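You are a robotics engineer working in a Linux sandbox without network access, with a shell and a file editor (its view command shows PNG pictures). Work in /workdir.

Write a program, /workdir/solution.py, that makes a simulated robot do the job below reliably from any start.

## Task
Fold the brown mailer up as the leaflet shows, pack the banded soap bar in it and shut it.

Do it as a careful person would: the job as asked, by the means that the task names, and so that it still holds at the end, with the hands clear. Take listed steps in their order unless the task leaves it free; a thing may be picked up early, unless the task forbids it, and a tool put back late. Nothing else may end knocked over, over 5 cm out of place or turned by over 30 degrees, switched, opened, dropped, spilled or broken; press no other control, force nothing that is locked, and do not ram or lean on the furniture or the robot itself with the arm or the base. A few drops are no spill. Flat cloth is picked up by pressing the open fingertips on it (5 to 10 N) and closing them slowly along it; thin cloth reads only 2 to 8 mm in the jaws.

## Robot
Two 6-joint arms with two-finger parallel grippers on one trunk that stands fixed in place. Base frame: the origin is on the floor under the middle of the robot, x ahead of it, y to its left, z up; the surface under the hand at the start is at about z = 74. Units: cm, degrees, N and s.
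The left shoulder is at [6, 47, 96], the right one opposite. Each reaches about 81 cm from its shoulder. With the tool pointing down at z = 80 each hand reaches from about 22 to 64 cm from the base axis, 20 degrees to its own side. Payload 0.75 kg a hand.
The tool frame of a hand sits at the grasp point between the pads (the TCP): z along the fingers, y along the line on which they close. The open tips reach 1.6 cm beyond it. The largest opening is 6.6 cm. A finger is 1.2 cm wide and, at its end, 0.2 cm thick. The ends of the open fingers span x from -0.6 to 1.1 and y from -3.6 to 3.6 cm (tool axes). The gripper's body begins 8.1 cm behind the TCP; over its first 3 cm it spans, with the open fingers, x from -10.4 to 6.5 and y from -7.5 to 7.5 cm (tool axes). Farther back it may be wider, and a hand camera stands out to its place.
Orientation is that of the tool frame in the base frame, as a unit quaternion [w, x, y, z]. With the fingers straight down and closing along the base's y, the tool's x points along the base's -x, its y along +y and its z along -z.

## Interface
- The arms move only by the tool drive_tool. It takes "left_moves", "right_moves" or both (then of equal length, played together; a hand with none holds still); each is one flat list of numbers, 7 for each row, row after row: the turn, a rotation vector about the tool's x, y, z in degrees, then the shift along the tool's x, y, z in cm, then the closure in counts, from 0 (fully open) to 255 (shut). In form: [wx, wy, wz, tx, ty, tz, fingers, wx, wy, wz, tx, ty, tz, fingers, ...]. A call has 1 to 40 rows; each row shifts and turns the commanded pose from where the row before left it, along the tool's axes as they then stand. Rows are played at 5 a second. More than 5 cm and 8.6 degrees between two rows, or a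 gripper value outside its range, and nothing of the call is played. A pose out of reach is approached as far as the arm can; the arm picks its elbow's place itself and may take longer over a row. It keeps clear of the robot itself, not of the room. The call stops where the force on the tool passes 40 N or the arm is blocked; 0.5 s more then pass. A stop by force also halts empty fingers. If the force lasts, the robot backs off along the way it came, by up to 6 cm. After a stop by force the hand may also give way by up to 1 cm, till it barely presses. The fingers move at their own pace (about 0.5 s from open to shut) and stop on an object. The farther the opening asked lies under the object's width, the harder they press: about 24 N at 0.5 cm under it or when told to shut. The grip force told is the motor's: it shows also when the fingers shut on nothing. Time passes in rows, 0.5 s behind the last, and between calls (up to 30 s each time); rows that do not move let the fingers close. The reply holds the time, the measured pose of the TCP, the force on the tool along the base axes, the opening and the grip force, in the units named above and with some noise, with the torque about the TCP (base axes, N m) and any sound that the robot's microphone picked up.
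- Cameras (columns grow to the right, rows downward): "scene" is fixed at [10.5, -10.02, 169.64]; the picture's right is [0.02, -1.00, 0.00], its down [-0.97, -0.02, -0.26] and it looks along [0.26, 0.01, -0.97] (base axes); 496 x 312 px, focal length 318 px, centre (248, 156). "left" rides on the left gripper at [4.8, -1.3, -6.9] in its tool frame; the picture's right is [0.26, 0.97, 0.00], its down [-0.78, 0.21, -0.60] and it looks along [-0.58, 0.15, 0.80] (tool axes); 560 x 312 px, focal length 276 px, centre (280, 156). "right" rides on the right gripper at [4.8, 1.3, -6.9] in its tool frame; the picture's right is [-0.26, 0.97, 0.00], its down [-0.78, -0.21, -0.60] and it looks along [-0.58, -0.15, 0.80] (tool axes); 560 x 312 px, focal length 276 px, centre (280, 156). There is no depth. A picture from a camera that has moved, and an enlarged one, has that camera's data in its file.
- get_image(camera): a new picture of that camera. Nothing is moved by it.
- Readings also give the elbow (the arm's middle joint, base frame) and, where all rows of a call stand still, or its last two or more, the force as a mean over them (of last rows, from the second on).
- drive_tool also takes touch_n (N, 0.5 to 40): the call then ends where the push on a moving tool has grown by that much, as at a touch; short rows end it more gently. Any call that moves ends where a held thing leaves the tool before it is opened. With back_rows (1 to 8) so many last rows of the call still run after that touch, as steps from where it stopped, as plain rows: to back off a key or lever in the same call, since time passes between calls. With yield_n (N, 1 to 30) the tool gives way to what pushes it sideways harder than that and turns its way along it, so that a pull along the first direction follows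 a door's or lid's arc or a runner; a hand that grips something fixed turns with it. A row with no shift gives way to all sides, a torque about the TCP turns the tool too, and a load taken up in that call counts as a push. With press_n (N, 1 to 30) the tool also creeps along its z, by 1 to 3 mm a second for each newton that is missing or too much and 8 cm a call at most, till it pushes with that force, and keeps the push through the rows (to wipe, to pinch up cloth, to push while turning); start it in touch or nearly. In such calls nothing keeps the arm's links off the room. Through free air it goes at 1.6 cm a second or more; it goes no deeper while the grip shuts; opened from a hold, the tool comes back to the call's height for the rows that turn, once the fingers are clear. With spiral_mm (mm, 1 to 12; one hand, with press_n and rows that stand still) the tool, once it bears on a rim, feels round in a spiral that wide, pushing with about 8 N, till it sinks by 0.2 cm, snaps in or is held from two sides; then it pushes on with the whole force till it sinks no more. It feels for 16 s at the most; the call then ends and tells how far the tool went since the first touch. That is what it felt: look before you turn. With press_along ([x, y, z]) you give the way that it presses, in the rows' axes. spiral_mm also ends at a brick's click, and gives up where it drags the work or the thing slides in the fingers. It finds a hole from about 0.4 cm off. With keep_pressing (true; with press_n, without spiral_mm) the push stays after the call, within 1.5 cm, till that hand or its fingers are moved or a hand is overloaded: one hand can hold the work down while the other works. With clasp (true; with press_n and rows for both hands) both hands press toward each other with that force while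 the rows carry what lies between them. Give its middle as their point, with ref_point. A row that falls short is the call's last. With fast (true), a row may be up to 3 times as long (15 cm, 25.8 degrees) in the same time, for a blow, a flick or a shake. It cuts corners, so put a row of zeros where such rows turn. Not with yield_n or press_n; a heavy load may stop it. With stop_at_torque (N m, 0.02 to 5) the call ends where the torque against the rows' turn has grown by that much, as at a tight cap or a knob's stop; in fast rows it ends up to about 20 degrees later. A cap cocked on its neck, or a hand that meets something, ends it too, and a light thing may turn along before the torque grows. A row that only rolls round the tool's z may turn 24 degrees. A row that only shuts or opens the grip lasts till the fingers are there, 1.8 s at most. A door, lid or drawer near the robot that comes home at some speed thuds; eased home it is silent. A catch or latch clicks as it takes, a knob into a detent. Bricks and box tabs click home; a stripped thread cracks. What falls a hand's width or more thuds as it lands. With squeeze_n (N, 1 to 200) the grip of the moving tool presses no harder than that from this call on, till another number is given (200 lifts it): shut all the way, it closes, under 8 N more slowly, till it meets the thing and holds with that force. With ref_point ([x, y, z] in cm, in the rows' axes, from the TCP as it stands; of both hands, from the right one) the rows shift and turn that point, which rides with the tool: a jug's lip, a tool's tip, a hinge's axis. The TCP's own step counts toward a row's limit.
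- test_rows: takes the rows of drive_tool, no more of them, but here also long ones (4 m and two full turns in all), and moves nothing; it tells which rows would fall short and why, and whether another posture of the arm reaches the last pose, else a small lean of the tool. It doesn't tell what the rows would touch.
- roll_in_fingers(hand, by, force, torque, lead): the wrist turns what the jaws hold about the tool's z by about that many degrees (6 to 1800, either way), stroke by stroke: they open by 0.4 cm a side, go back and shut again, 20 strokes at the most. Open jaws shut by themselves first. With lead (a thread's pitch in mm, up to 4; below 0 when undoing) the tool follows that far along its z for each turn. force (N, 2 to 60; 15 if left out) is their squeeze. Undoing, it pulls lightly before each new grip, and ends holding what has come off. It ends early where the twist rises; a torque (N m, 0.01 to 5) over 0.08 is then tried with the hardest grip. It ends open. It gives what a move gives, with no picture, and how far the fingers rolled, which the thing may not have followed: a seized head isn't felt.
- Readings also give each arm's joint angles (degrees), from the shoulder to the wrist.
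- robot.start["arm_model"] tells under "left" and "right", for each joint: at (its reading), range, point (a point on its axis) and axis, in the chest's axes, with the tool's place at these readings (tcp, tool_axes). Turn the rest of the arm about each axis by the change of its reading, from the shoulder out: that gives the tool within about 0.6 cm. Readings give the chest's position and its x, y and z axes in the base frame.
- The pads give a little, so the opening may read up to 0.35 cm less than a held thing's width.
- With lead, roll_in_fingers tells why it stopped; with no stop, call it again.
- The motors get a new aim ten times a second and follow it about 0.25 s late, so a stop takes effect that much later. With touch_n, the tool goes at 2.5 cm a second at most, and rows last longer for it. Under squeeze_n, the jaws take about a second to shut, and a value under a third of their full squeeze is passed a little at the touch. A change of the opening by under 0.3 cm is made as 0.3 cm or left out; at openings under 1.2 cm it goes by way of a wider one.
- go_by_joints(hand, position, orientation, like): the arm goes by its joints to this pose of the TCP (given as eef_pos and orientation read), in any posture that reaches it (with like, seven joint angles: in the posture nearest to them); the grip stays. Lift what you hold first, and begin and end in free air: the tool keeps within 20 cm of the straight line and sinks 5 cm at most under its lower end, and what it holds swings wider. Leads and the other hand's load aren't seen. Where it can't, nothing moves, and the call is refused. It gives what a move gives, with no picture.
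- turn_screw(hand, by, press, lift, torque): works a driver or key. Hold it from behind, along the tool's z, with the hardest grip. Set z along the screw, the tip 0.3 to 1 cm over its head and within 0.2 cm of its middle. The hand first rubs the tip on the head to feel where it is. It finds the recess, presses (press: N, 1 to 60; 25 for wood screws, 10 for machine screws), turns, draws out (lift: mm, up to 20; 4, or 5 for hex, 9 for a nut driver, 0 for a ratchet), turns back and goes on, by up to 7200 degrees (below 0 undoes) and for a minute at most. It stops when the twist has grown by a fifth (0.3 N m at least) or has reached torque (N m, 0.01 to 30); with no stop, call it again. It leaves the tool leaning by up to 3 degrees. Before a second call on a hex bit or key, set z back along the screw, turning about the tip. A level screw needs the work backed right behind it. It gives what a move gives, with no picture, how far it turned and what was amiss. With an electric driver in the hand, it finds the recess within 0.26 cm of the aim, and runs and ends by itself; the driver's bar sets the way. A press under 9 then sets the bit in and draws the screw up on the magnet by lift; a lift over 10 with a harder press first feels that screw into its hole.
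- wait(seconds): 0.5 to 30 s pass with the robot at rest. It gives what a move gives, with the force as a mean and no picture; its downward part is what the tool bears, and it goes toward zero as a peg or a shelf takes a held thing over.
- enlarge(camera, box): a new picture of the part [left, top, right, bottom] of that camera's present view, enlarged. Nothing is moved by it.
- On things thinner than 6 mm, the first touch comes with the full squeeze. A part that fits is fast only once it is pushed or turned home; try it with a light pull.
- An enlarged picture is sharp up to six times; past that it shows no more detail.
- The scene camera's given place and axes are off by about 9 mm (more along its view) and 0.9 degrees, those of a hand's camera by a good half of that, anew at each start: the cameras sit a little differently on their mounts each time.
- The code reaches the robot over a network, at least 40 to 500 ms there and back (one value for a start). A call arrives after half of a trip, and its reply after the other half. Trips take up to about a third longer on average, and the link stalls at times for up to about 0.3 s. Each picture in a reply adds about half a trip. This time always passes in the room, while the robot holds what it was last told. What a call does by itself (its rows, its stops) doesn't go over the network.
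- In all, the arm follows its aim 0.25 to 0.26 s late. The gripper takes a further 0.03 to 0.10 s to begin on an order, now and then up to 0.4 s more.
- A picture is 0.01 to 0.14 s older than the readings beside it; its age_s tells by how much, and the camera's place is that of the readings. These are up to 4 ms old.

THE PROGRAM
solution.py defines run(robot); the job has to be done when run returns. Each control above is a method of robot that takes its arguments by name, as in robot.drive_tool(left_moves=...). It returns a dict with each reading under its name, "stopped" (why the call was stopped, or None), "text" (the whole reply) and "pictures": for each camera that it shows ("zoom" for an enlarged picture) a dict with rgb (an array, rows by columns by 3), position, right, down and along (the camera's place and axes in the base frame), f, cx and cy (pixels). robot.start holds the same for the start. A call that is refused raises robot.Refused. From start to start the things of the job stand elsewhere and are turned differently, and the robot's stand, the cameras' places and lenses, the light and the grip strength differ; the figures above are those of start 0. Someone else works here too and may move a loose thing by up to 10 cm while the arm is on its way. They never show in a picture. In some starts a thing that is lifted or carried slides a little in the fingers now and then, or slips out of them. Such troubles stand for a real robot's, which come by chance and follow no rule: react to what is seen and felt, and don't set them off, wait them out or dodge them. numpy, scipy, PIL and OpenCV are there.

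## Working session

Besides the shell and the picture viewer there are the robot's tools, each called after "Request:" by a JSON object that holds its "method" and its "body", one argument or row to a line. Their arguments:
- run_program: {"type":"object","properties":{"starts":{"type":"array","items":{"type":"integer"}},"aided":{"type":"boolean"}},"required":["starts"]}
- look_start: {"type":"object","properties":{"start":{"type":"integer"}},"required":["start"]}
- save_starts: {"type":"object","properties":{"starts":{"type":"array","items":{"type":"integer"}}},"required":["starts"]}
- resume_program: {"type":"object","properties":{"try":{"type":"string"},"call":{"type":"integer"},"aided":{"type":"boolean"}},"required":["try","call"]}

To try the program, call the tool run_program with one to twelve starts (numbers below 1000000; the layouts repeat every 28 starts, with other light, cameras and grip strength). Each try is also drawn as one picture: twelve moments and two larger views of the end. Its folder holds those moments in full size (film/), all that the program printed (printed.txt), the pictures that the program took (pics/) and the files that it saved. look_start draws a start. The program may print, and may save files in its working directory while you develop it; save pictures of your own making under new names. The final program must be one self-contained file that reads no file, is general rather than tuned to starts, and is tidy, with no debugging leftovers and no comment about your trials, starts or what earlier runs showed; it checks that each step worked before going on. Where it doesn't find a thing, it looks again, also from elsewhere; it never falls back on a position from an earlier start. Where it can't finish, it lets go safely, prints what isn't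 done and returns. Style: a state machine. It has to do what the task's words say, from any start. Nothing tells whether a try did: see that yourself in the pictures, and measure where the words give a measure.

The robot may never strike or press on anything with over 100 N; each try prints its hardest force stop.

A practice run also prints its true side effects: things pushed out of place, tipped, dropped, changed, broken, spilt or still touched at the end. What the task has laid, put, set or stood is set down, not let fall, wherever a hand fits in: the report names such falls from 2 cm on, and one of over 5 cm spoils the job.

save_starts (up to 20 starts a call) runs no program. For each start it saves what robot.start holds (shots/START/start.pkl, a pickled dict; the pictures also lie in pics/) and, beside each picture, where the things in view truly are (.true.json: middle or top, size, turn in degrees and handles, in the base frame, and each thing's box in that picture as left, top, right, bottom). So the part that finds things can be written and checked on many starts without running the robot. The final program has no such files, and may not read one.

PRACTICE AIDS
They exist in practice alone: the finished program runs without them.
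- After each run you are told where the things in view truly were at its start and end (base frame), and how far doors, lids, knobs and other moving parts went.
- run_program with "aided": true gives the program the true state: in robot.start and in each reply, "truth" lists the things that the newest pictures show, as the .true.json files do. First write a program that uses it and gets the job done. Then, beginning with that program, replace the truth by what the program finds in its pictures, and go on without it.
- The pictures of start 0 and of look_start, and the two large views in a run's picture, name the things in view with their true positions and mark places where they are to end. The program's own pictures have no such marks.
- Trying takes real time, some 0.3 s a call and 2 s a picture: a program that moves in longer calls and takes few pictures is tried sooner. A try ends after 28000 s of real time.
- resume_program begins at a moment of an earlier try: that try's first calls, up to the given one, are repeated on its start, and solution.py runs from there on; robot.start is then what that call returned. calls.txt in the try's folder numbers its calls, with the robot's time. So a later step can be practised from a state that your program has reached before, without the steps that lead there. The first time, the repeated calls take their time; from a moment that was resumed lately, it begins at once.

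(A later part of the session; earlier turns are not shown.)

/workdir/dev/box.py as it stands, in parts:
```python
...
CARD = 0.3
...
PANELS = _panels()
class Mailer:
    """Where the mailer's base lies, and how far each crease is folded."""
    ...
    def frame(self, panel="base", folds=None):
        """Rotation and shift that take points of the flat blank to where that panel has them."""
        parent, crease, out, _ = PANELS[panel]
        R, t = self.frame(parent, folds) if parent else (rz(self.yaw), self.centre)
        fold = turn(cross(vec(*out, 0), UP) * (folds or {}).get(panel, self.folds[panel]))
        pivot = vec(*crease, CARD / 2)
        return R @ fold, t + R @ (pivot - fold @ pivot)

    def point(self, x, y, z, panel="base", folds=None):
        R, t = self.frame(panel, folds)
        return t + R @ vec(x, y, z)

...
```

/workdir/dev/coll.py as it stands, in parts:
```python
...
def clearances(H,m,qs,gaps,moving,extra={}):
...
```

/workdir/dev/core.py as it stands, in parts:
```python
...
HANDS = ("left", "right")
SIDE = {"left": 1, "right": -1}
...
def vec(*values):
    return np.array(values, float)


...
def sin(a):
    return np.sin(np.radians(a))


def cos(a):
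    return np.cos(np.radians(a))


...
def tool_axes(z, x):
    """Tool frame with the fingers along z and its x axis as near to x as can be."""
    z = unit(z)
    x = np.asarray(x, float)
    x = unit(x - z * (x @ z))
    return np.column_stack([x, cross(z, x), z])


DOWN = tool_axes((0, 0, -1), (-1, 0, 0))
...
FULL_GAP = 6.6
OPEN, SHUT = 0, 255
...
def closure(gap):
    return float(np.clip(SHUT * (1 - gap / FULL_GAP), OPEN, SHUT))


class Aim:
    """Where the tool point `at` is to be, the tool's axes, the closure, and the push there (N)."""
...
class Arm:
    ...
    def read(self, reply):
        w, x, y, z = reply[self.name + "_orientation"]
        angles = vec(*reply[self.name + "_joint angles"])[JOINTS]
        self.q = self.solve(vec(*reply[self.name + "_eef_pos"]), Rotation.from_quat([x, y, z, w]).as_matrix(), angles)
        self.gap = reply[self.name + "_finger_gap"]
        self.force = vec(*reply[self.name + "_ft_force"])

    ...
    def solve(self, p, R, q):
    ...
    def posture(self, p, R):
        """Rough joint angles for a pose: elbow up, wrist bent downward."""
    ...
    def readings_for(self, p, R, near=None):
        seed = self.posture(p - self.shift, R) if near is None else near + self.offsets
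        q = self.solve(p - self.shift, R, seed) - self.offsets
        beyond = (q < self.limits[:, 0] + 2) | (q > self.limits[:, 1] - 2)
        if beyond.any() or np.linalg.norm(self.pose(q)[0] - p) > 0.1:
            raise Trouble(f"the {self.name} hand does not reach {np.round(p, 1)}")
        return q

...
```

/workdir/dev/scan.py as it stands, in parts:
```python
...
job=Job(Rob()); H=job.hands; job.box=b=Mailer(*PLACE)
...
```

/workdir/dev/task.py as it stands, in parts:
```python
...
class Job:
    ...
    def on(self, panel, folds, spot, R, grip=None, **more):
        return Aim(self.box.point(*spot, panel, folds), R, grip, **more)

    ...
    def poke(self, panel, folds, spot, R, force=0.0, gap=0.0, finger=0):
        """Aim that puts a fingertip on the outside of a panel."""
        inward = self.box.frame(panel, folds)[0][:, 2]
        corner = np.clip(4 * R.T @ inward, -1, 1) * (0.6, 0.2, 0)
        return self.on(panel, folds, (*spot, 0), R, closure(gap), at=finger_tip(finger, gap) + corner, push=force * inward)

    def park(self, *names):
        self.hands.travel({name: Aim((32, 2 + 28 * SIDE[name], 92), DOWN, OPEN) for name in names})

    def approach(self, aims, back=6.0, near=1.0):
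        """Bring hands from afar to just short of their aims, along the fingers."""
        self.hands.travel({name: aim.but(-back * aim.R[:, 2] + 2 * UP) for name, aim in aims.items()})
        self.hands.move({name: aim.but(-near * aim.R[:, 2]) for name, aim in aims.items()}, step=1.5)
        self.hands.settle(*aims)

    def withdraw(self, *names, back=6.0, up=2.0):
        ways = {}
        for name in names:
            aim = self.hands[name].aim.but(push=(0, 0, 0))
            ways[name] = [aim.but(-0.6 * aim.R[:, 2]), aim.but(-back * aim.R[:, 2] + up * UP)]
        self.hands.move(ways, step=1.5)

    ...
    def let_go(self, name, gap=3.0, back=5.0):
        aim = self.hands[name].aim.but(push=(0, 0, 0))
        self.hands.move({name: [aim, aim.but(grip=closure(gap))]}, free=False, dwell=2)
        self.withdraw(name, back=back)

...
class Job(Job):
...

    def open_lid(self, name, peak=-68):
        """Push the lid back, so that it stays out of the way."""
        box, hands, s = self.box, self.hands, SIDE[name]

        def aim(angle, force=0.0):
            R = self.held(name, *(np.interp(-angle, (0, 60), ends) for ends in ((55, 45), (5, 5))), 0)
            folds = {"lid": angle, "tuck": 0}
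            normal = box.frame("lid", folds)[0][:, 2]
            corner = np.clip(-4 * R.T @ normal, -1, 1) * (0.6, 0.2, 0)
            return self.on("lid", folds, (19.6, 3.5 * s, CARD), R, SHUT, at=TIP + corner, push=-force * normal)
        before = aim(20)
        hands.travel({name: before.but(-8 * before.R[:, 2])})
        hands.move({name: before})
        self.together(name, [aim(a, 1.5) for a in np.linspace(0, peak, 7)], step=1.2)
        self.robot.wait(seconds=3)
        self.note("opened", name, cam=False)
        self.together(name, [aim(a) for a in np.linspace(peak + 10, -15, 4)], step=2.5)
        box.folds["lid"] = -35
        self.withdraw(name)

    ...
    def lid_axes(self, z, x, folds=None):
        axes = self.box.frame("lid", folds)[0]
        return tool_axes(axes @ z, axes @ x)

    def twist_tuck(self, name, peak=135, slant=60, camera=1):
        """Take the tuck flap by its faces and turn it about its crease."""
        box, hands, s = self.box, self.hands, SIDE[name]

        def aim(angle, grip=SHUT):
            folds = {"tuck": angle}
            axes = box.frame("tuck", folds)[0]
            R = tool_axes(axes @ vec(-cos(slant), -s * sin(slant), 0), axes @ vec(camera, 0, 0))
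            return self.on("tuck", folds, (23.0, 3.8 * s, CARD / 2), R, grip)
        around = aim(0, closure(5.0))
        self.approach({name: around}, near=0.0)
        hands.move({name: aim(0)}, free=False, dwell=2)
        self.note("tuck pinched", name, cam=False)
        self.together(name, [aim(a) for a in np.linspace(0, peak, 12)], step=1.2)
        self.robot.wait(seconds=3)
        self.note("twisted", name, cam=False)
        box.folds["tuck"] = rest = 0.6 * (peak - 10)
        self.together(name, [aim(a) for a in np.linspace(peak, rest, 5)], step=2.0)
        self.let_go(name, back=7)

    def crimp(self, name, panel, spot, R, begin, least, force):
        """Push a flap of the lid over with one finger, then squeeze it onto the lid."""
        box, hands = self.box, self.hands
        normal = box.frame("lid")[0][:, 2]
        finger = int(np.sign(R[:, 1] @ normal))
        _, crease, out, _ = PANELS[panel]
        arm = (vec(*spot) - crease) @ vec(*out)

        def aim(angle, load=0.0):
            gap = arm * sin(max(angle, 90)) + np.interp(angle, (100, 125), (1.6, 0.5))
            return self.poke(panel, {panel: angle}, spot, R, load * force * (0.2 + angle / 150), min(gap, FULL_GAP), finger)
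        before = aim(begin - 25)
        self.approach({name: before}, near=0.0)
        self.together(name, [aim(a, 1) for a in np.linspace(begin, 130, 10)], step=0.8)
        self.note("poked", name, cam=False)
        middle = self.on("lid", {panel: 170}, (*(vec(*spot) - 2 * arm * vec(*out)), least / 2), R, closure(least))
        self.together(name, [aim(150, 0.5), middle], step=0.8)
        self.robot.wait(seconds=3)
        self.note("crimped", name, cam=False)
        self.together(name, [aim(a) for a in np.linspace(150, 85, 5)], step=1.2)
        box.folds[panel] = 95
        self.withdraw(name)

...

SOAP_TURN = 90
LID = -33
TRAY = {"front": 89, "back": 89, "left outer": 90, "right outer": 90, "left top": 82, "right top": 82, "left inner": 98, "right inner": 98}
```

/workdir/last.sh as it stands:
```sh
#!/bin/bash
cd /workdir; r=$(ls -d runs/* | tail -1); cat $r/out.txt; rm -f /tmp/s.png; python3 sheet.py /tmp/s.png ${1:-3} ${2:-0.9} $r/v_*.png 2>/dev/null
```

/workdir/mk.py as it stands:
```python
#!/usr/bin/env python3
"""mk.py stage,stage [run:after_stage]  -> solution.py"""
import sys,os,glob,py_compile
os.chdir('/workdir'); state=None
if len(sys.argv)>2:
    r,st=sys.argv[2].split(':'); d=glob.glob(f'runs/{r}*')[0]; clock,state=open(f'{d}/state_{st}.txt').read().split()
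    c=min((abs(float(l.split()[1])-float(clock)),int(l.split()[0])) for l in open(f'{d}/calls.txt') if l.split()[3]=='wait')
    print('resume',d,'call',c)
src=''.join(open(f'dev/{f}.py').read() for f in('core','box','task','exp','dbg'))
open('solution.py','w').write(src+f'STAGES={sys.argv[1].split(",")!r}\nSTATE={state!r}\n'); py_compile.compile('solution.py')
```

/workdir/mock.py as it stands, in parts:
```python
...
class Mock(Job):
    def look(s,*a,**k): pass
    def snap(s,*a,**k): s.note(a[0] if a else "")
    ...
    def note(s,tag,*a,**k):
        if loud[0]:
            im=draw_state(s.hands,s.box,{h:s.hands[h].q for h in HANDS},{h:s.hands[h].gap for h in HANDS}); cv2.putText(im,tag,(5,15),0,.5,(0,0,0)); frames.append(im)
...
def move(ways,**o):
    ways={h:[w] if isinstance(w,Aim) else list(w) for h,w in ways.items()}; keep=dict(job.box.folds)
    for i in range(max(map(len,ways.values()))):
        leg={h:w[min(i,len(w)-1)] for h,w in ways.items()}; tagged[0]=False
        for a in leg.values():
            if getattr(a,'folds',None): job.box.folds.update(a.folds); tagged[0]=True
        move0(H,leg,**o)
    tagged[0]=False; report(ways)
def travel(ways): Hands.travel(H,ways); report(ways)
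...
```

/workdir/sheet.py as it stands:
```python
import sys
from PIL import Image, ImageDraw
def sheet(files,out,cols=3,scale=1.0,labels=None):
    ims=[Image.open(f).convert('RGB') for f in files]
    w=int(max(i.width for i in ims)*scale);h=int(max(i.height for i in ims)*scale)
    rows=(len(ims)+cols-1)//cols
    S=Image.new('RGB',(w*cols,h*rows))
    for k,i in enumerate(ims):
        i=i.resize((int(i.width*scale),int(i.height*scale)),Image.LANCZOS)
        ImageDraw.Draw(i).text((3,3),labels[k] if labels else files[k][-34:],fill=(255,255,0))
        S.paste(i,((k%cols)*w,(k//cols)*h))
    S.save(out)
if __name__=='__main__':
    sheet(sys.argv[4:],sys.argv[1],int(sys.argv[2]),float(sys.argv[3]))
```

Request:
{"method": "resume_program", "body": {
  "try": "runs/063_start5",
  "call": 270,
  "aided": true
}}

```text
start 5: the program crashed; ended at 750 s after 61 calls; force stops 0; side effects: order box front is still touched; picture: runs/065_start5/film.png
truly, at the start (base frame, cm): brown mailer middle [32.4, -4.2, 74.1], turned -85.0 degrees; banded soap bar middle [46.8, -27.5, 75.5], turned 14.0 degrees; brown mailer inside top [32.8, -4.1, 74.3], turned -85.0 degrees; brown mailer left outer wall middle [31.4, 7.4, 74.1], turned to -0.0 degrees (shut 90.0, open 0.0); brown mailer left wall top middle [31.1, 10.5, 74.1], turned to -0.0 degrees (shut 90.0, open 0.0); brown mailer left back ear middle [39.2, 7.2, 74.1], turned to 0.0 degrees (shut 90.0, open 0.0); brown mailer left inner wall middle [30.8, 13.5, 74.1], turned to -0.0 degrees (shut 90.0, open 0.0); brown mailer left front ear middle [23.7, 5.9, 74.1], turned to -0.0 degrees (shut 90.0, open 0.0); guest soap middle [44.8, -37.0, 76.7], turned -93.0 degrees; brown mailer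 back wall middle [40.3, -3.5, 74.1], turned to -0.0 degrees (shut 90.0, open 0.0); guest soap middle [38.8, -37.0, 76.7], turned -88.0 degrees; brown mailer left lid wing middle [47.2, 6.8, 74.1], turned to 0.0 degrees (shut 90.0, open 0.0); brown mailer front wall middle [24.5, -4.8, 74.1], turned to 0.0 degrees (shut 90.0, open 0.0); guest soap middle [32.8, -37.0, 76.7], turned -92.0 degrees; brown mailer lid middle [48.0, -2.8, 74.1], turned to -0.0 degrees (shut 90.0, open 0.0); brown mailer right inner wall middle [33.9, -21.8, 74.1], turned to -0.0 degrees (shut 90.0, open 0.0)
truly, at the end (base frame, cm): brown mailer middle [35.0, -1.7, 74.1], turned -88.0 degrees; banded soap bar middle [35.3, -1.7, 75.8], turned 91.0 degrees; brown mailer inside top [35.4, -1.6, 74.3], turned -88.0 degrees; brown mailer front wall middle [29.8, -1.8, 76.9], turned to 89.5 degrees (shut 90.0, open 0.0); brown mailer left inner wall middle [34.7, 6.5, 77.1], turned to 99.6 degrees (shut 90.0, open 0.0); brown mailer left wall top middle [34.7, 6.9, 79.7], turned to 79.5 degrees (shut 90.0, open 0.0); brown mailer left outer wall middle [34.7, 7.2, 76.9], turned to 89.6 degrees (shut 90.0, open 0.0); brown mailer left back ear middle [37.7, 6.9, 76.8], turned to 89.4 degrees (shut 90.0, open 0.0); brown mailer right lid wing middle [43.2, -11.1, 83.9], turned to 0.1 degrees (shut 90.0, open 0.0); brown mailer back wall middle [40.2, -1.5, 76.9], turned to 89.5 degrees (shut 90.0, open 0.0); brown mailer tuck flap middle [43.9, -1.4, 89.9], turned to 73.1 degrees (shut 90.0, open 0.0); brown mailer right inner wall middle [35.2, -9.8, 77.1], turned to 98.1 degrees (shut 90.0, open 0.0); brown mailer right wall top middle [35.2, -10.2, 79.7], turned to 81.0 degrees (shut 90.0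, open 0.0); brown mailer right outer wall middle [35.3, -10.5, 76.9], turned to 89.5 degrees (shut 90.0, open 0.0); brown mailer lid middle [42.9, -1.4, 83.9], turned to -31.7 degrees (shut 90.0, open 0.0); brown mailer left lid wing middle [42.6, 8.3, 83.9], turned to 0.0 degrees (shut 90.0, open 0.0)
truly, parts that move: brown mailer left outer wall turns from 90 (shut) to 0 (open) degrees: -0 at the start, -0 to 89.6 on the way, 89.6 at the end; brown mailer left wall top turns from 90 (shut) to 0 (open) degrees: -0 at the start, -0 to 79.5 on the way, 79.5 at the end; brown mailer left back ear turns from 90 (shut) to 0 (open) degrees: 0 at the start, 0 to 89.4 on the way, 89.4 at the end; brown mailer left inner wall turns from 90 (shut) to 0 (open) degrees: -0 at the start, -0 to 99.6 on the way, 99.6 at the end; brown mailer left front ear turns from 90 (shut) to 0 (open) degrees: -0 at the start, -0 to -0 on the way, -0 at the end; brown mailer back wall turns from 90 (shut) to 0 (open) degrees: -0 at the start, -0 to 89.5 on the way, 89.5 at the end; brown mailer left lid wing turns from 90 (shut) to 0 (open) degrees: 0 at the start, 0 to 0 on the way, 0 at the end; brown mailer front wall turns from 90 (shut) to 0 (open) degrees: 0 at the start, 0 to 89.9 on the way, 89.5 at the end
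Traceback (most recent call last):
  File "solution.py", line 1049, in run
    getattr(job,'s_'+name)(); job.save(name)
    ~~~~~~~~~~~~~~~~~~~~~~^^
  File "solution.py", line 934, in s_tuck
    self.crimp("right", "tuck", (24.1, -2.0), self.lid_axes(vec(-cos(45), sin(45), 0), vec(1, 0, 0)), 70, 0.0, 6.0)
    ~~~~~~~~~~^^^^^^^^^^^^^^^^^^^^^^^^^^^^^^^^^^^^^^^^^^^^^^^^^^^^^^^^^^^^^^^^^^^^^^^^^^^^^^^^^^^^^^^^^^^^^^^^^^^^^
  File "solution.py", line 914, in crimp
    self.approach({name: before}, near=0.0)
    ~~~~~~~~~~~~~^^^^^^^^^^^^^^^^^^^^^^^^^^
  File "solution.py", line 463, in approach
    self.hands.travel({name: aim.but(-back * aim.R[:, 2] + 2 * UP) for name, aim in aims.items()})
    ~~~~~~~~~~~~~~~~~^^^^^^^^^^^^^^^^^^^^^^^^^^^^^^^^^^^^^^^^^^^^^^^^^^^^^^^^^^^^^^^^^^^^^^^^^^^^^
  File "solution.py", line 334, in travel
    legs[name] = (q[name], arm.readings_for(b.tcp, b.R), a.grip, b)
                           ~~~~~~~~~~~~~~~~^^^^^^^^^^^^
  File "solution.py", line 207, in readings_for
    raise Trouble(f"the {self.name} hand does not reach {np.round(p, 1)}")
<run_path>.Trouble: the right hand does not reach [50.9 -8.7 96.4]
```

```bash
cd /workdir; ./last.sh 4 0.7
```

```text
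   opened r miss [-0.26  0.66  0.14] F [-1.  2.  0.] gap 0.0
[33] opened M [35.1 -1.7] 1.0 (0, 74.1) back=86 front=89 Li=100 Lo=90 Lt=80 lid=-62 Ro=90 Rt=81
[34] look M [35.1 -1.7] 1.0 (0, 74.1) Lo=90 Lt=80 lid=-34 Ri=98 Ro=90 Rt=81
soap [ 46.8 -27.5  75.5] 14.0
   around r miss [-0.04  0.04  0.15] F [-7. -3. -1.] gap 6.58
[35] around M [35.1 -1.7] 1.0 (0, 74.1) back=89 Lo=90 Lt=80 lid=-34 Ri=98 Ro=90 Rt=81
   lifted r miss [-0.19  0.01  0.07] F [ 5.  3. -3.] gap 5.04
[36] lifted M [35.1 -1.7] 1.0 (0, 74.1) back=89 Lo=90 Lt=80 lid=-34 Ri=98 Ro=90 Rt=81
   over r miss [-0.02 -0.03  0.06] F [ -7. -10.  -2.] gap 5.04
[37] over M [35.1 -1.7] 1.0 (0, 74.1) back=89 front=89 Li=100 Lo=90 Lt=80 lid=-34 Ri=98 Ro=90 Rt=81
   down r miss [ 0.29 -0.09  0.1 ] F [-1. -3.  2.] gap 5.04
[38] down M [35.1 -1.7] 1.0 (0, 74.1) back=89 front=89 Li=100 Lo=90 Lt=80 lid=-34 Ri=98 Ro=90 Rt=81
[39] look M [35.1 -1.7] 1.0 (0, 74.1) Li=100 Lo=90 Lt=80 lid=-34 Ri=98 Ro=90 Rt=81
   tuck pinched r miss [-0.08  0.01 -0.03] F [-6. -3.  0.] gap 0.2
[40] tuck pinched M [35.  -1.7] 2.0 (0, 74.2) back=89 front=90 Li=100 Lo=90 Lt=80 lid=-34 Ri=98 Ro=90 Rt=81
   twisted r miss [-0.06 -0.1   0.09] F [-2.  2. -4.] gap 0.2
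[41] twisted M [35.  -1.7] 2.0 (0, 74.1) back=89 front=90 Li=100 Lo=90 Lt=80 lid=-33 Ri=98 Ro=90 Rt=81 tuck=133
[42] twist free M [35.  -1.7] 2.0 (0, 74.1) back=90 front=90 Lbe=89 Li=100 Lo=90 Lt=80 lid=-32 Ri=98 Ro=90 Rt=81 tuck=73
```

View /tmp/s.png

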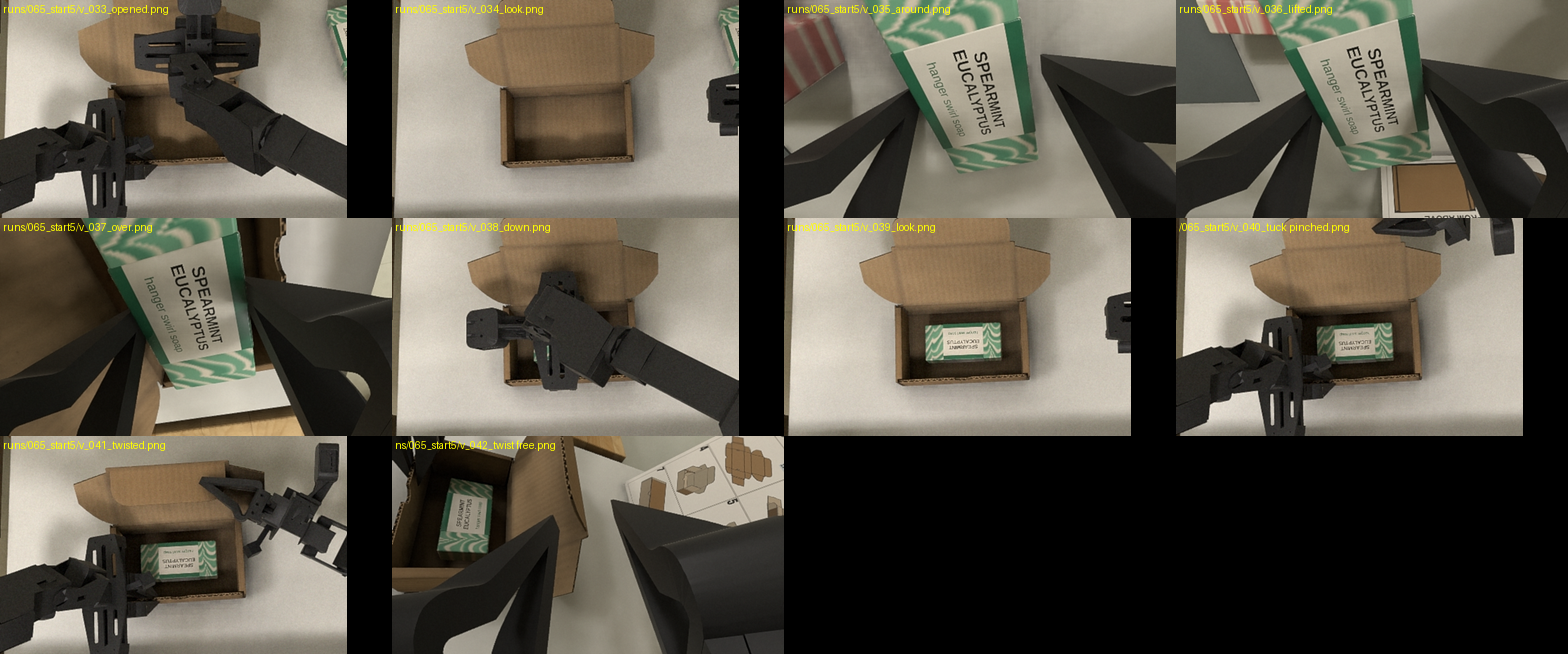

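```bash
cd /workdir; sed -i 's/(24.1, -2.0), self.lid_axes(vec(-cos(45), sin(45), 0)/(24.0, -1.5), self.lid_axes(vec(-cos(57), sin(57), 0)/' dev/task.py; ./mock.py drag,front,back,press,earsl,earsr,sidel,sider,open,soap,tuck tuck;  ./mk.py tuck,wingr,wingl 065:soap
```

```text
tuck
  together:97<twist_tuck:481 rl  r.finger-1/lid=0.2
  together:97<twist_tuck:485 rl  r.finger-1/lid=0.2
  together:97<crimp:501 rl  r.finger+1/lid=0.1 r.dummy/right wing=0.9
  together:97<crimp:504 rl  r.dummy/right wing=0.2 r.finger+1/right wing=0.2 r.rail/right wing=0.7 r.motor/right wing=0.9
  together:97<crimp:507 rl  r.finger+1/lid=0.0 r.dummy/right wing=0.4
rows 1721
resume runs/065_start5 call (0.0, 312)
```

```bash
cd /workdir; sed -i 's/self.lid_axes(vec(-cos(57), sin(57), 0), vec(1, 0, 0))/self.lid_axes(vec(-cos(55), sin(55), 0), vec(-1, 0, 0))/; s/peak=135, slant=60, camera=1/peak=138, slant=60, camera=-1/' dev/task.py; ./mock.py drag,front,back,press,earsl,earsr,sidel,sider,open,soap,tuck,wingr tuck;  ./mk.py tuck,wingr,wingl 065:soap
```

```text
tuck
TROUBLE the right hand does not reach [44. -7. 91.] ['s_tuck:518', 'twist_tuck:481', 'together:97']
rows 1638
resume runs/065_start5 call (0.0, 312)
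```

```bash
cd /workdir; sed -i 's/(24.0, -1.5), self.lid_axes(vec(-cos(55), sin(55), 0), vec(-1, 0, 0))/(24.0, -2.0), self.lid_axes(vec(-cos(47), sin(47), 0), vec(1, 0, 0))/; s/slant=60, camera=-1/slant=60, camera=1/; s/self.approach({name: before}, near=0.0)/self.approach({name: before}, back=2.5, near=0.0)/; s/before = aim(begin - 25)/before = aim(begin - 22)/' dev/task.py; python3 - <<'E'
s=open('/workdir/dev/task.py').read()
s=s.replace('''        box.folds[panel] = 95
        self.withdraw(name)''','''        box.folds[panel] = 95
        self.withdraw(name, back=4)''')
open('/workdir/dev/task.py','w').write(s)
E
./mock.py drag,front,back,press,earsl,earsr,sidel,sider,open,soap,tuck,wingr,wingl tuck;  ./mk.py tuck,wingr,wingl 065:soap
```

```text
tuck
  together:97<twist_tuck:481 rl  r.finger-1/lid=0.1 r.rail/right wing=1.1
  together:97<twist_tuck:485 rl  r.finger-1/lid=0.1 r.rail/right wing=1.1
  together:97<crimp:501 rl  r.finger+1/lid=0.1
  together:97<crimp:504 rl  r.finger+1/right wing=0.2
  together:97<crimp:507 rl  r.finger+1/lid=0.0
wingr
  together:97<crimp:501 rl  r.finger-1/lid=0.1
  together:97<crimp:504 rl  r.finger+1/tuck=0.1
  together:97<crimp:507 rl  r.finger-1/lid=0.0
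wingl
  together:97<crimp:501 lr  l.finger+1/lid=0.1
  together:97<crimp:504 lr  l.finger-1/tuck=0.1
  together:97<crimp:507 lr  l.finger+1/lid=0.0
rows 1921
resume runs/065_start5 call (0.0, 312)
```

Request:
{"method": "resume_program", "body": {
  "try": "runs/065_start5",
  "call": 312,
  "aided": true
}}

```text
start 5: the program ran to its end; ended at 865 s after 71 calls; force stops 0; side effects: none; picture: runs/066_start5/film.png
truly, at the start (base frame, cm): brown mailer middle [32.4, -4.2, 74.1], turned -85.0 degrees; banded soap bar middle [46.8, -27.5, 75.5], turned 14.0 degrees; brown mailer inside top [32.8, -4.1, 74.3], turned -85.0 degrees; brown mailer left outer wall middle [31.4, 7.4, 74.1], turned to -0.0 degrees (shut 90.0, open 0.0); brown mailer left wall top middle [31.1, 10.5, 74.1], turned to -0.0 degrees (shut 90.0, open 0.0); brown mailer left back ear middle [39.2, 7.2, 74.1], turned to 0.0 degrees (shut 90.0, open 0.0); brown mailer left inner wall middle [30.8, 13.5, 74.1], turned to -0.0 degrees (shut 90.0, open 0.0); brown mailer left front ear middle [23.7, 5.9, 74.1], turned to -0.0 degrees (shut 90.0, open 0.0); guest soap middle [44.8, -37.0, 76.7], turned -93.0 degrees; brown mailer back wall middle [40.3, -3.5, 74.1], turned to -0.0 degrees (shut 90.0, open 0.0); guest soap middle [38.8, -37.0, 76.7], turned -88.0 degrees; brown mailer left lid wing middle [47.2, 6.8, 74.1], turned to 0.0 degrees (shut 90.0, open 0.0); brown mailer front wall middle [24.5, -4.8, 74.1], turned to 0.0 degrees (shut 90.0, open 0.0); guest soap middle [32.8, -37.0, 76.7], turned -92.0 degrees; brown mailer lid middle [48.0, -2.8, 74.1], turned to -0.0 degrees (shut 90.0, open 0.0); brown mailer right inner wall middle [33.9, -21.8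, 74.1], turned to -0.0 degrees (shut 90.0, open 0.0)
truly, at the end (base frame, cm): brown mailer middle [34.3, -1.4, 74.1], turned -84.0 degrees; banded soap bar middle [34.6, -1.4, 75.8], turned 95.0 degrees; brown mailer inside top [34.7, -1.3, 74.3], turned -84.0 degrees; brown mailer right lid wing middle [39.8, -10.5, 84.7], turned to 3.2 degrees (shut 90.0, open 0.0); guest soap middle [32.8, -37.0, 76.7], turned -92.0 degrees; guest soap middle [26.8, -37.0, 76.7], turned -87.0 degrees; guest soap middle [38.8, -37.0, 76.7], turned -88.0 degrees; brown mailer right wall top middle [35.2, -9.8, 79.7], turned to 81.0 degrees (shut 90.0, open 0.0); brown mailer right outer wall middle [35.3, -10.2, 76.9], turned to 89.6 degrees (shut 90.0, open 0.0); brown mailer right inner wall middle [35.2, -9.5, 77.1], turned to 98.1 degrees (shut 90.0, open 0.0); guest soap middle [44.8, -37.0, 76.7], turned -93.0 degrees; brown mailer left lid wing middle [37.8, 8.7, 84.7], turned to 4.6 degrees (shut 90.0, open 0.0); brown mailer tuck flap middle [36.1, -1.2, 89.9], turned to 77.4 degrees (shut 90.0, open 0.0); brown mailer left wall top middle [33.5, 7.1, 79.7], turned to 79.5 degrees (shut 90.0, open 0.0); brown mailer lid middle [38.9, -0.9, 84.6], turned to 3.8 degrees (shut 90.0, open 0.0); brown mailer left outer wall middle [33.4, 7.4, 76.9], turned to 89.6 degrees (shut 90.0, open 0.0)
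truly, parts that move: brown mailer left outer wall turns from 90 (shut) to 0 (open) degrees: -0 at the start, -0 to 89.6 on the way, 89.6 at the end; brown mailer left wall top turns from 90 (shut) to 0 (open) degrees: -0 at the start, -0 to 79.5 on the way, 79.5 at the end; brown mailer left back ear turns from 90 (shut) to 0 (open) degrees: 0 at the start, 0 to 89.5 on the way, 89.5 at the end; brown mailer left inner wall turns from 90 (shut) to 0 (open) degrees: -0 at the start, -0 to 99.7 on the way, 99.7 at the end; brown mailer left front ear turns from 90 (shut) to 0 (open) degrees: -0 at the start, -0 to -0 on the way, -0 at the end; brown mailer back wall turns from 90 (shut) to 0 (open) degrees: -0 at the start, -0 to 91.4 on the way, 91.2 at the end; brown mailer left lid wing turns from 90 (shut) to 0 (open) degrees: 0 at the start, 0 to 12.9 on the way, 4.6 at the end; brown mailer front wall turns from 90 (shut) to 0 (open) degrees: 0 at the start, 0 to 90.6 on the way, 89.3 at the end
```

```bash
cd /workdir; ./last.sh 4 0.7
```

```text
   tuck pinched r miss [-0.07  0.01  0.07] F [-5. -4.  1.] gap 0.2
[40] tuck pinched M [35.  -1.6] 2.0 (0, 74.2) back=89 front=90 Li=100 Lo=90 Lt=80 lid=-33 Ri=98 Ro=90 Rt=81
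   twisted r miss [-0.02 -0.13  0.03] F [-2. -0. -1.] gap 0.2
[41] twisted M [35.  -1.6] 2.0 (0, 74.1) back=89 front=90 Li=100 Lo=90 Lt=80 lid=-34 Ri=98 Ro=90 Rt=81 Rw=-2 tuck=137
[42] twist free M [35.  -1.6] 2.0 (0, 74.1) back=90 front=90 Lbe=89 Li=100 Lo=90 Lt=80 lid=-33 Ri=98 Ro=90 Rt=81 tuck=76
   poked r miss [ 0.27 -1.04 -1.68] F [ 7.  3. -1.] gap 3.11
[43] poked M [35.  -1.6] 1.0 (0, 74.2) back=91 front=90 Lbe=90 Li=100 Lo=90 Lt=80 lid=-12 Ri=98 Ro=90 Rt=81 tuck=80
   crimped r miss [0.21 0.08 0.23] F [-7. -4.  0.] gap 0.0
[44] crimped M [35.  -1.6] 1.0 (0, 74.1) back=91 front=89 Lbe=90 Li=100 Lo=90 Lt=80 lid=-22 Ri=98 Ro=90 Rt=81 tuck=80
[45] tuck free M [35.  -1.6] 1.0 (0, 74.1) back=91 front=90 Li=100 Lo=90 Lt=80 lid=-23 Ri=98 Ro=90 Rt=81 tuck=80
   poked r miss [ 0.75 -0.18  0.12] F [-1. -3. -1.] gap 3.08
[46] poked M [34.9 -1.6] 1.0 (2, 74.3) back=91 front=91 Li=100 Lo=90 Lt=80 lid=-3 Ri=98 Ro=90 Rt=81 Rw=11 tuck=80
   crimped r miss [ 0.36 -0.25 -0.14] F [ 3.  1. -3.] gap 1.18
[47] crimped M [34.8 -1.6] 1.0 (0, 74.2) back=91 front=90 Li=100 Lo=90 Lt=80 lid=-10 Ri=98 Ro=90 Rt=81 Rw=5 tuck=80
[48] wing free M [34.7 -1.6] 1.0 (0, 74.1) back=91 front=90 Li=100 Lo=90 Lt=80 lid=-11 Ri=98 Ro=90 Rt=81 Rw=3 tuck=80
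[49] look M [34.9 -1.7] 2.0 (0, 74.1) Li=100 Lo=90 Lt=80 lid=-12 Ri=98 Ro=90 Rt=81 Rw=3 tuck=80
   poked l miss [1.06 0.41 0.21] F [-3.  2. -2.] gap 3.05
[50] poked M [34.8 -1.7] 3.0 (2, 74.3) back=91 front=90 Li=100 Lo=90 Lt=80 Lw=13 lid=14 Ro=90 Rt=81 Rw=3 tuck=79
   crimped l miss [ 0.36  0.44 -0.05] F [0. 1. 0.] gap 1.23
[51] crimped M [34.8 -1.6] 3.0 (1, 74.3) back=91 front=90 Li=100 Lo=90 Lt=80 Lw=8 lid=9 Ro=90 Rt=81 Rw=3 tuck=79
[52] wing free M [34.3 -1.3] 6.0 (0, 74.2) back=91 front=89 Li=100 Lo=90 Lt=80 Lw=5 lid=4 Ro=90 Rt=81 Rw=3 tuck=77
[53] look M [34.3 -1.4] 6.0 (0, 74.1) Li=100 Lo=90 Lt=80 Lw=5 lid=4 Ri=98 Ro=90 Rt=81 Rw=3 tuck=77
```

View /tmp/s.png

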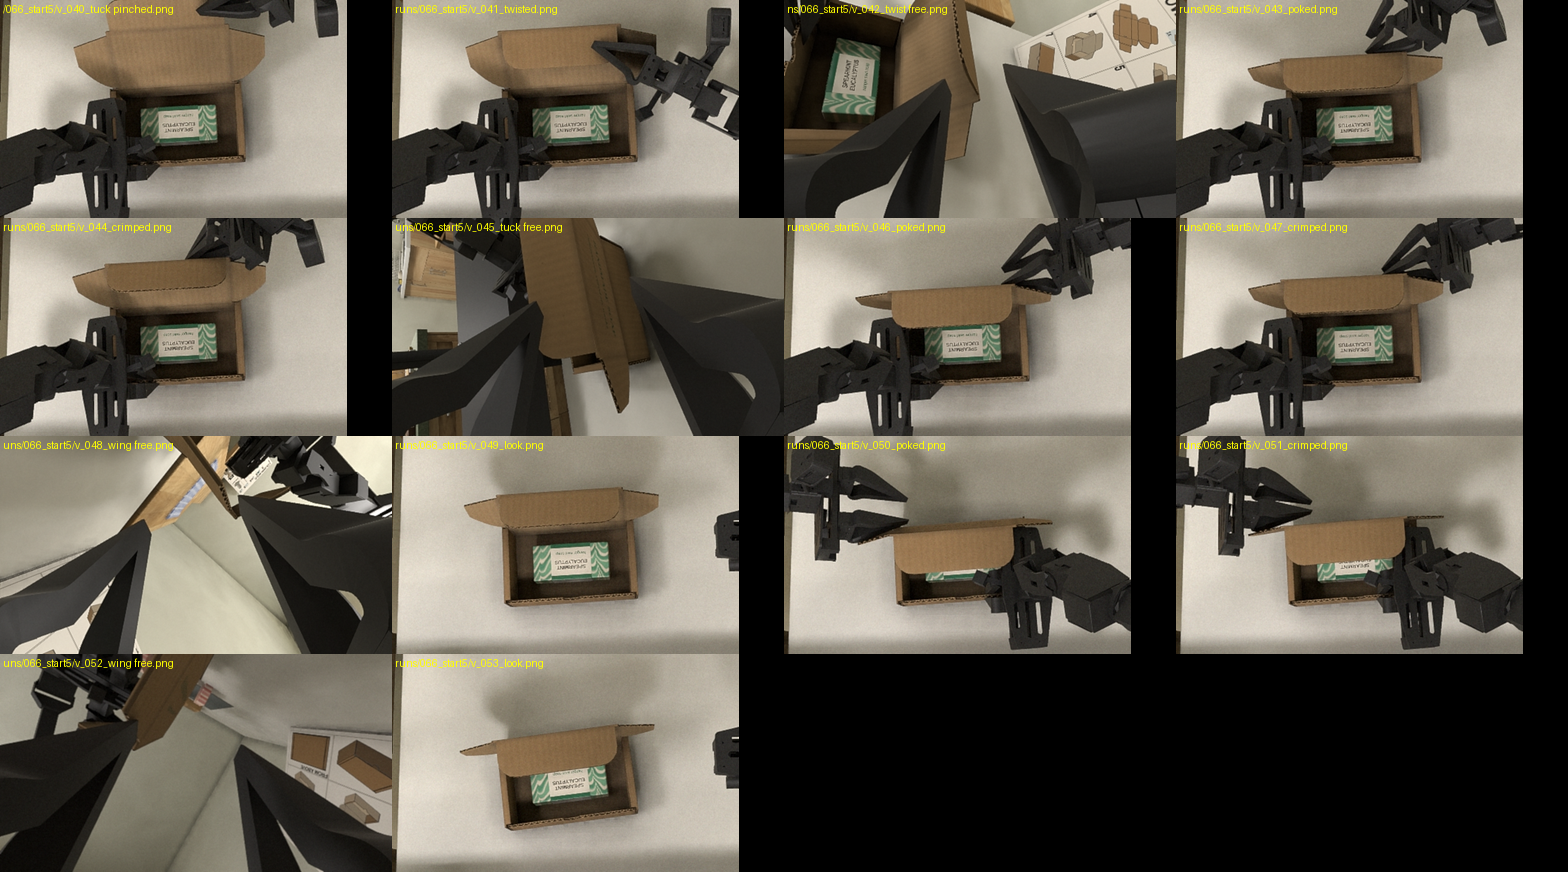

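```bash
cd /workdir; python3 - <<'E'
s=open('dev/task.py').read()
a=s.index('    def twist_tuck'); b=s.index('SOAP_TURN = 90')
s=s[:a]+'''    def flap_grip(self, name, panel, angle, grip=SHUT):
        """Aim of a hand that holds the tuck flap or a wing by its faces."""
        s, folds = SIDE[name], {panel: angle}
        spot, slant, camera = ((23.0, 3.8 * s), 60, 1) if panel == "tuck" else ((16.2, 9.7 * s), 90 - WING_SLANT, -1)
        axes = self.box.frame(panel, folds)[0]
        R = tool_axes(axes @ vec(-cos(slant), -s * sin(slant), 0), axes @ vec(camera, 0, 0))
        return self.on(panel, folds, (*spot, CARD / 2), R, grip)

    def take_flap(self, name, panel):
        angle = self.box.folds[panel]
        self.approach({name: self.flap_grip(name, panel, angle, closure(5.0))}, near=0.0)
        self.hands.move({name: self.flap_grip(name, panel, angle)}, free=False, dwell=2)

    def twist(self, name, panel, peak):
        """Turn a held flap about its crease, ease it back and let go."""
        box, hands = self.box, self.hands
        hands.move({name: [self.flap_grip(name, panel, a) for a in np.linspace(0, peak, 12)]}, step=1.2, free=False)
        self.robot.wait(seconds=3)
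        self.note("twisted", name, cam=False)
        rest = 0.6 * (peak - 10)
        hands.move({name: [self.flap_grip(name, panel, a) for a in np.linspace(peak, rest, 5)]}, step=2.0, free=False)
        self.let_go(name, back=5)
        box.folds[panel] = rest

    def crimp_aims(self, name, panel):
        box, s = self.box, SIDE[name]
        spot, slant, camera, least = ((24.0, 2.0 * s), 47, 1, 0.0) if panel == "tuck" else ((15.2, 11.1 * s), 72, -1, 1.2)
        R = self.lid_axes(vec(-cos(slant), -s * sin(slant), 0), vec(camera, 0, 0))
        finger = int(np.sign(R[:, 1] @ box.frame("lid")[0][:, 2]))
        _, crease, out, _ = PANELS[panel]
        arm = (vec(*spot) - crease) @ vec(*out)

        def aim(angle, load=0.0):
            gap = arm * sin(max(angle, 90)) + np.interp(angle, (100, 125), (1.6, 0.5))
            result = self.poke(panel, {panel: angle}, spot, R, 0, min(gap, FULL_GAP), finger)
            result.push = -load * 5 * box.frame("lid")[0] @ vec(*out, 0)
            return result
        return aim, self.on("lid", {panel: 170}, (*(vec(*spot) - 2 * arm * vec(*out)), least / 2), R, closure(least))

    def crimp(self, name, panel):
        """Push a half-folded flap over with one finger, then squeeze it onto the lid."""
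        hands, begin = self.hands, self.box.folds[panel]
        aim, squeeze = self.crimp_aims(name, panel)
        self.approach({name: aim(begin - 22)}, back=2.5, near=0.0)
        hands.move({name: [aim(a, 1) for a in np.linspace(begin, 130, 8)]}, step=0.8, free=False)
        self.note("poked", name, cam=False)
        hands.move({name: [aim(150, 0.5), squeeze]}, step=0.8, free=False)
        self.robot.wait(seconds=3)
        self.note("crimped", name, cam=False)

    def uncrimp(self, name, panel):
        aim, _ = self.crimp_aims(name, panel)
        self.hands.move({name: [aim(a) for a in np.linspace(150, 85, 5)]}, step=1.2, free=False)
        self.box.folds[panel] = 98
        self.withdraw(name, back=4)

    def s_tuck(self):
        self.box.folds.update(TRAY, lid=LID)
        self.take_flap("left", "left wing")
        self.take_flap("right", "tuck")
        self.twist("right", "tuck", 138)
        self.crimp("right", "tuck")
        self.uncrimp("right", "tuck")
        self.snap("tuck free", take=False)

    def s_wingr(self):
        self.hands.travel({"right": Aim(self.box.point(6, -22, 16), self.hands["right"].aim.R)})
        self.take_flap("right", "right wing")
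        self.twist("right", "right wing", 95)
        self.crimp("right", "right wing")

    def s_wingl(self):
        self.twist("left", "left wing", 95)
        self.crimp("left", "left wing")
        self.uncrimp("right", "right wing")
        self.uncrimp("left", "left wing")
        self.park(*HANDS)
        self.look()


WING_SLANT = 12
'''+s[b:]
open('dev/task.py','w').write(s)
E
./mock.py drag,front,back,press,earsl,earsr,sidel,sider,open,soap,tuck,wingr,wingl tuck
```

```text
tuck
  twist:484<s_tuck:528 r  r.finger-1/lid=0.1 r.rail/right wing=1.1
  twist:488<s_tuck:528 r  r.finger-1/lid=0.1 r.rail/right wing=1.1
  crimp:512<s_tuck:529 r  r.finger+1/lid=0.1
  crimp:514<s_tuck:529 r  r.finger+1/right wing=0.2
  uncrimp:520<s_tuck:530 r  r.finger+1/lid=0.0
wingr
TROUBLE the right hand does not reach [ 41. -12.  86.] ['s_wingr:536', 'twist:484']
rows 1773
```

```bash
cd /workdir; cat > /tmp/w.py <<'E'
exec(open('/workdir/dev/scan.py').read())
job.box=b=Mailer(35,-2,0); b.folds.update(TRAY,lid=-33)
for name in HANDS:
  s=SIDE[name]; panel=f'{name} wing'
  for sl in (0,12,25):
    for cam in (1,-1):
        out=[]
        for ang in (0,30,60,95):
            axes=b.frame(panel,{panel:ang})[0]; R=tool_axes(axes@vec(-sin(sl),-s*cos(sl),0),axes@vec(cam,0,0)); a=job.on(panel,{panel:ang},(16.2,9.7*s,.15),R,SHUT)
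            arm=H[name]; q=arm.solve(a.tcp,R,arm.posture(a.tcp,R)); out.append(q[3:])
        print(name,sl,cam,*out)
E
python3 /tmp/w.py
```

```text
left 0 1 [113.  78.  60.] [146.  52.  44.] [-142.   31.   -5.] [-70.  58. -65.]
left 0 -1 [ 112.   78. -119.] [ 145.   51. -134.] [-142.   29.  174.] [-69.  58. 113.]
left 12 1 [99. 72. 70.] [124.  39.  64.] [-126.   12.  -23.] [-54.  55. -81.]
left 12 -1 [  98.   71. -108.] [ 122.   39. -114.] [-121.   10.  151.] [-53.  56.  97.]
left 25 1 [82. 68. 84.] [89. 35. 96.] [  -4.   12. -148.] [-35.  58. -98.]
left 25 -1 [ 82.  69. -94.] [ 87.  35. -81.] [-2. 14. 29.] [-35.  58.  80.]
right 0 1 [109.  81.  58.] [141.  56.  44.] [-152.   33.    3.] [-74.  55. -60.]
right 0 -1 [ 108.   81. -121.] [ 140.   55. -134.] [-152.   31. -178.] [-74.  55. 118.]
right 12 1 [95. 75. 68.] [121.  43.  62.] [-149.   13.   -3.] [-57.  51. -77.]
right 12 -1 [  95.   75. -110.] [ 118.   42. -115.] [-147.   11.  174.] [-56.  51. 101.]
right 25 1 [80. 71. 81.] [89. 38. 92.] [  10.    9. -165.] [-37.  52. -97.]
right 25 -1 [ 79.  71. -97.] [ 87.  38. -85.] [11. 11. 14.] [-36.  53.  81.]
```

```bash
cd /workdir; cat > /tmp/w.py <<'E'
exec(open('/workdir/dev/scan.py').read())
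print(H['left'].limits.tolist())
job.box=b=Mailer(35,-2,0)
for name in ('right',):
  s=SIDE[name]; panel=f'{name} wing'
  for lid in (-20,-33,-48):
   for sl in (25,33,42):
    for cam in (1,-1):
      res=[]
      for tuck in (76,103):
        q5=99; top=None
        for ang in range(0,131,10):
            F={**TRAY,'lid':lid,'tuck':tuck,panel:ang}; b.folds.update(F)
            axes=b.frame(panel)[0]; R=tool_axes(axes@vec(-sin(sl),-s*cos(sl),0),axes@vec(cam,0,0)); a=job.on(panel,F,(14.8,9.7*s,.15),R,SHUT)
            arm=H[name]; q=arm.solve(a.tcp,R,arm.posture(a.tcp,R)); q5=min(q5,q[4])
            c=clearances(H,b,{name:q,'left':H['left'].readings_for(vec(32,30,92),DOWN)},{name:0.3,'left':6.6},[name])
            c={k:v for k,v in c.items() if panel not in k}; k=min(c,key=c.get)
            if c[k]<0.3 or abs(q[5])>170 or abs(q[3])>170: top=(ang,k if c[k]<0.3 else 'q'); break
        res.append((round(q5),top))
      print(name,lid,sl,cam,res)
E
python3 /tmp/w.py
```

```text
[[-175.0, 175.0], [-104.0, 70.0], [2.0, 178.0], [-175.0, 175.0], [-105.0, 126.0], [-175.0, 175.0]]
right -20 25 1 [(13, (130, 'r.rail/tuck')), (13, (120, 'r.finger-1/tuck'))]
right -20 25 -1 [(12, (120, 'r.finger+1/tuck')), (12, (90, 'r.finger+1/tuck'))]
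right -20 33 1 [(6, (120, 'r.rail/tuck')), (6, (110, 'r.finger-1/tuck'))]
right -20 33 -1 [(7, (100, 'r.finger+1/tuck')), (7, (80, 'r.finger+1/tuck'))]
right -20 42 1 [(16, (120, 'r.rail/tuck')), (16, (90, 'r.finger-1/tuck'))]
right -20 42 -1 [(18, (70, 'r.finger+1/tuck')), (18, (70, 'r.finger+1/tuck'))]
right -33 25 1 [(7, (130, 'r.rail/tuck')), (7, (120, 'r.finger-1/tuck'))]
right -33 25 -1 [(9, (120, 'r.finger+1/tuck')), (9, (90, 'r.finger+1/tuck'))]
right -33 33 1 [(20, (60, 'q')), (20, (60, 'q'))]
right -33 33 -1 [(21, (100, 'r.finger+1/tuck')), (21, (80, 'r.finger+1/tuck'))]
right -33 42 1 [(34, (60, 'q')), (34, (60, 'q'))]
right -33 42 -1 [(35, (70, 'r.finger+1/tuck')), (35, (70, 'r.finger+1/tuck'))]
right -48 25 1 [(28, (60, 'q')), (28, (60, 'q'))]
right -48 25 -1 [(29, (120, 'r.finger+1/tuck')), (29, (90, 'r.finger+1/tuck'))]
right -48 33 1 [(40, (60, 'q')), (40, (60, 'q'))]
right -48 33 -1 [(41, (100, 'r.finger+1/tuck')), (41, (80, 'r.finger+1/tuck'))]
right -48 42 1 [(54, (60, 'q')), (54, (60, 'q'))]
right -48 42 -1 [(55, (70, 'r.finger+1/tuck')), (55, (70, 'r.finger+1/tuck'))]
```

```bash
cd /workdir; sed -i 's/^WING_SLANT = 12/WING_SLANT = 27/; s/((16.2, 9.7 \* s), 90 - WING_SLANT/((14.8, 9.7 * s), 90 - WING_SLANT/; s/wing", 95)/wing", 85)/; s/^LID = -33/LID = -42/; s/peak=-68/peak=-80/' dev/task.py
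python3 - <<'E'
s=open('/workdir/dev/task.py').read()
s=s.replace('''        self.box.folds.update(TRAY, lid=LID)
        self.take_flap("left", "left wing")
''','''        self.box.folds.update(TRAY, lid=-34)
        self.take_flap("left", "left wing")
        self.box.folds["lid"] = LID
        self.hands.move({"left": self.flap_grip("left", "left wing", 0)}, step=0.5, free=False)
''').replace("(24.0, 2.0 * s), 47, 1","(24.0, 2.5 * s), 50, 1")
open('/workdir/dev/task.py','w').write(s)
E
./mock.py drag,front,back,press,earsl,earsr,sidel,sider,open,soap,tuck,wingr,wingl tuck; ./mk.py tuck,wingr,wingl 065:soap
```

```text
tuck
  twist:484<s_tuck:530 r  r.finger-1/lid=0.1 r.rail/right wing=1.1
  twist:488<s_tuck:530 r  r.finger-1/lid=0.1 r.rail/right wing=1.1
  crimp:512<s_tuck:531 r  r.finger+1/lid=0.1
  crimp:514<s_tuck:531 r  r.finger+1/right wing=0.2
  uncrimp:520<s_tuck:532 r  r.finger+1/lid=0.0
wingr
  approach:50<crimp:511 r  r.rail/soap=0.3
  crimp:512<s_wingr:539 r  r.finger-1/lid=0.1 r.rail/soap=0.9
wingl
  crimp:512<s_wingl:543 l  l.finger+1/lid=0.1
  uncrimp:520<s_wingl:544 r  r.finger-1/lid=0.0
  uncrimp:520<s_wingl:545 l  l.finger+1/lid=0.0
rows 1931
resume runs/065_start5 call (0.0, 312)
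```

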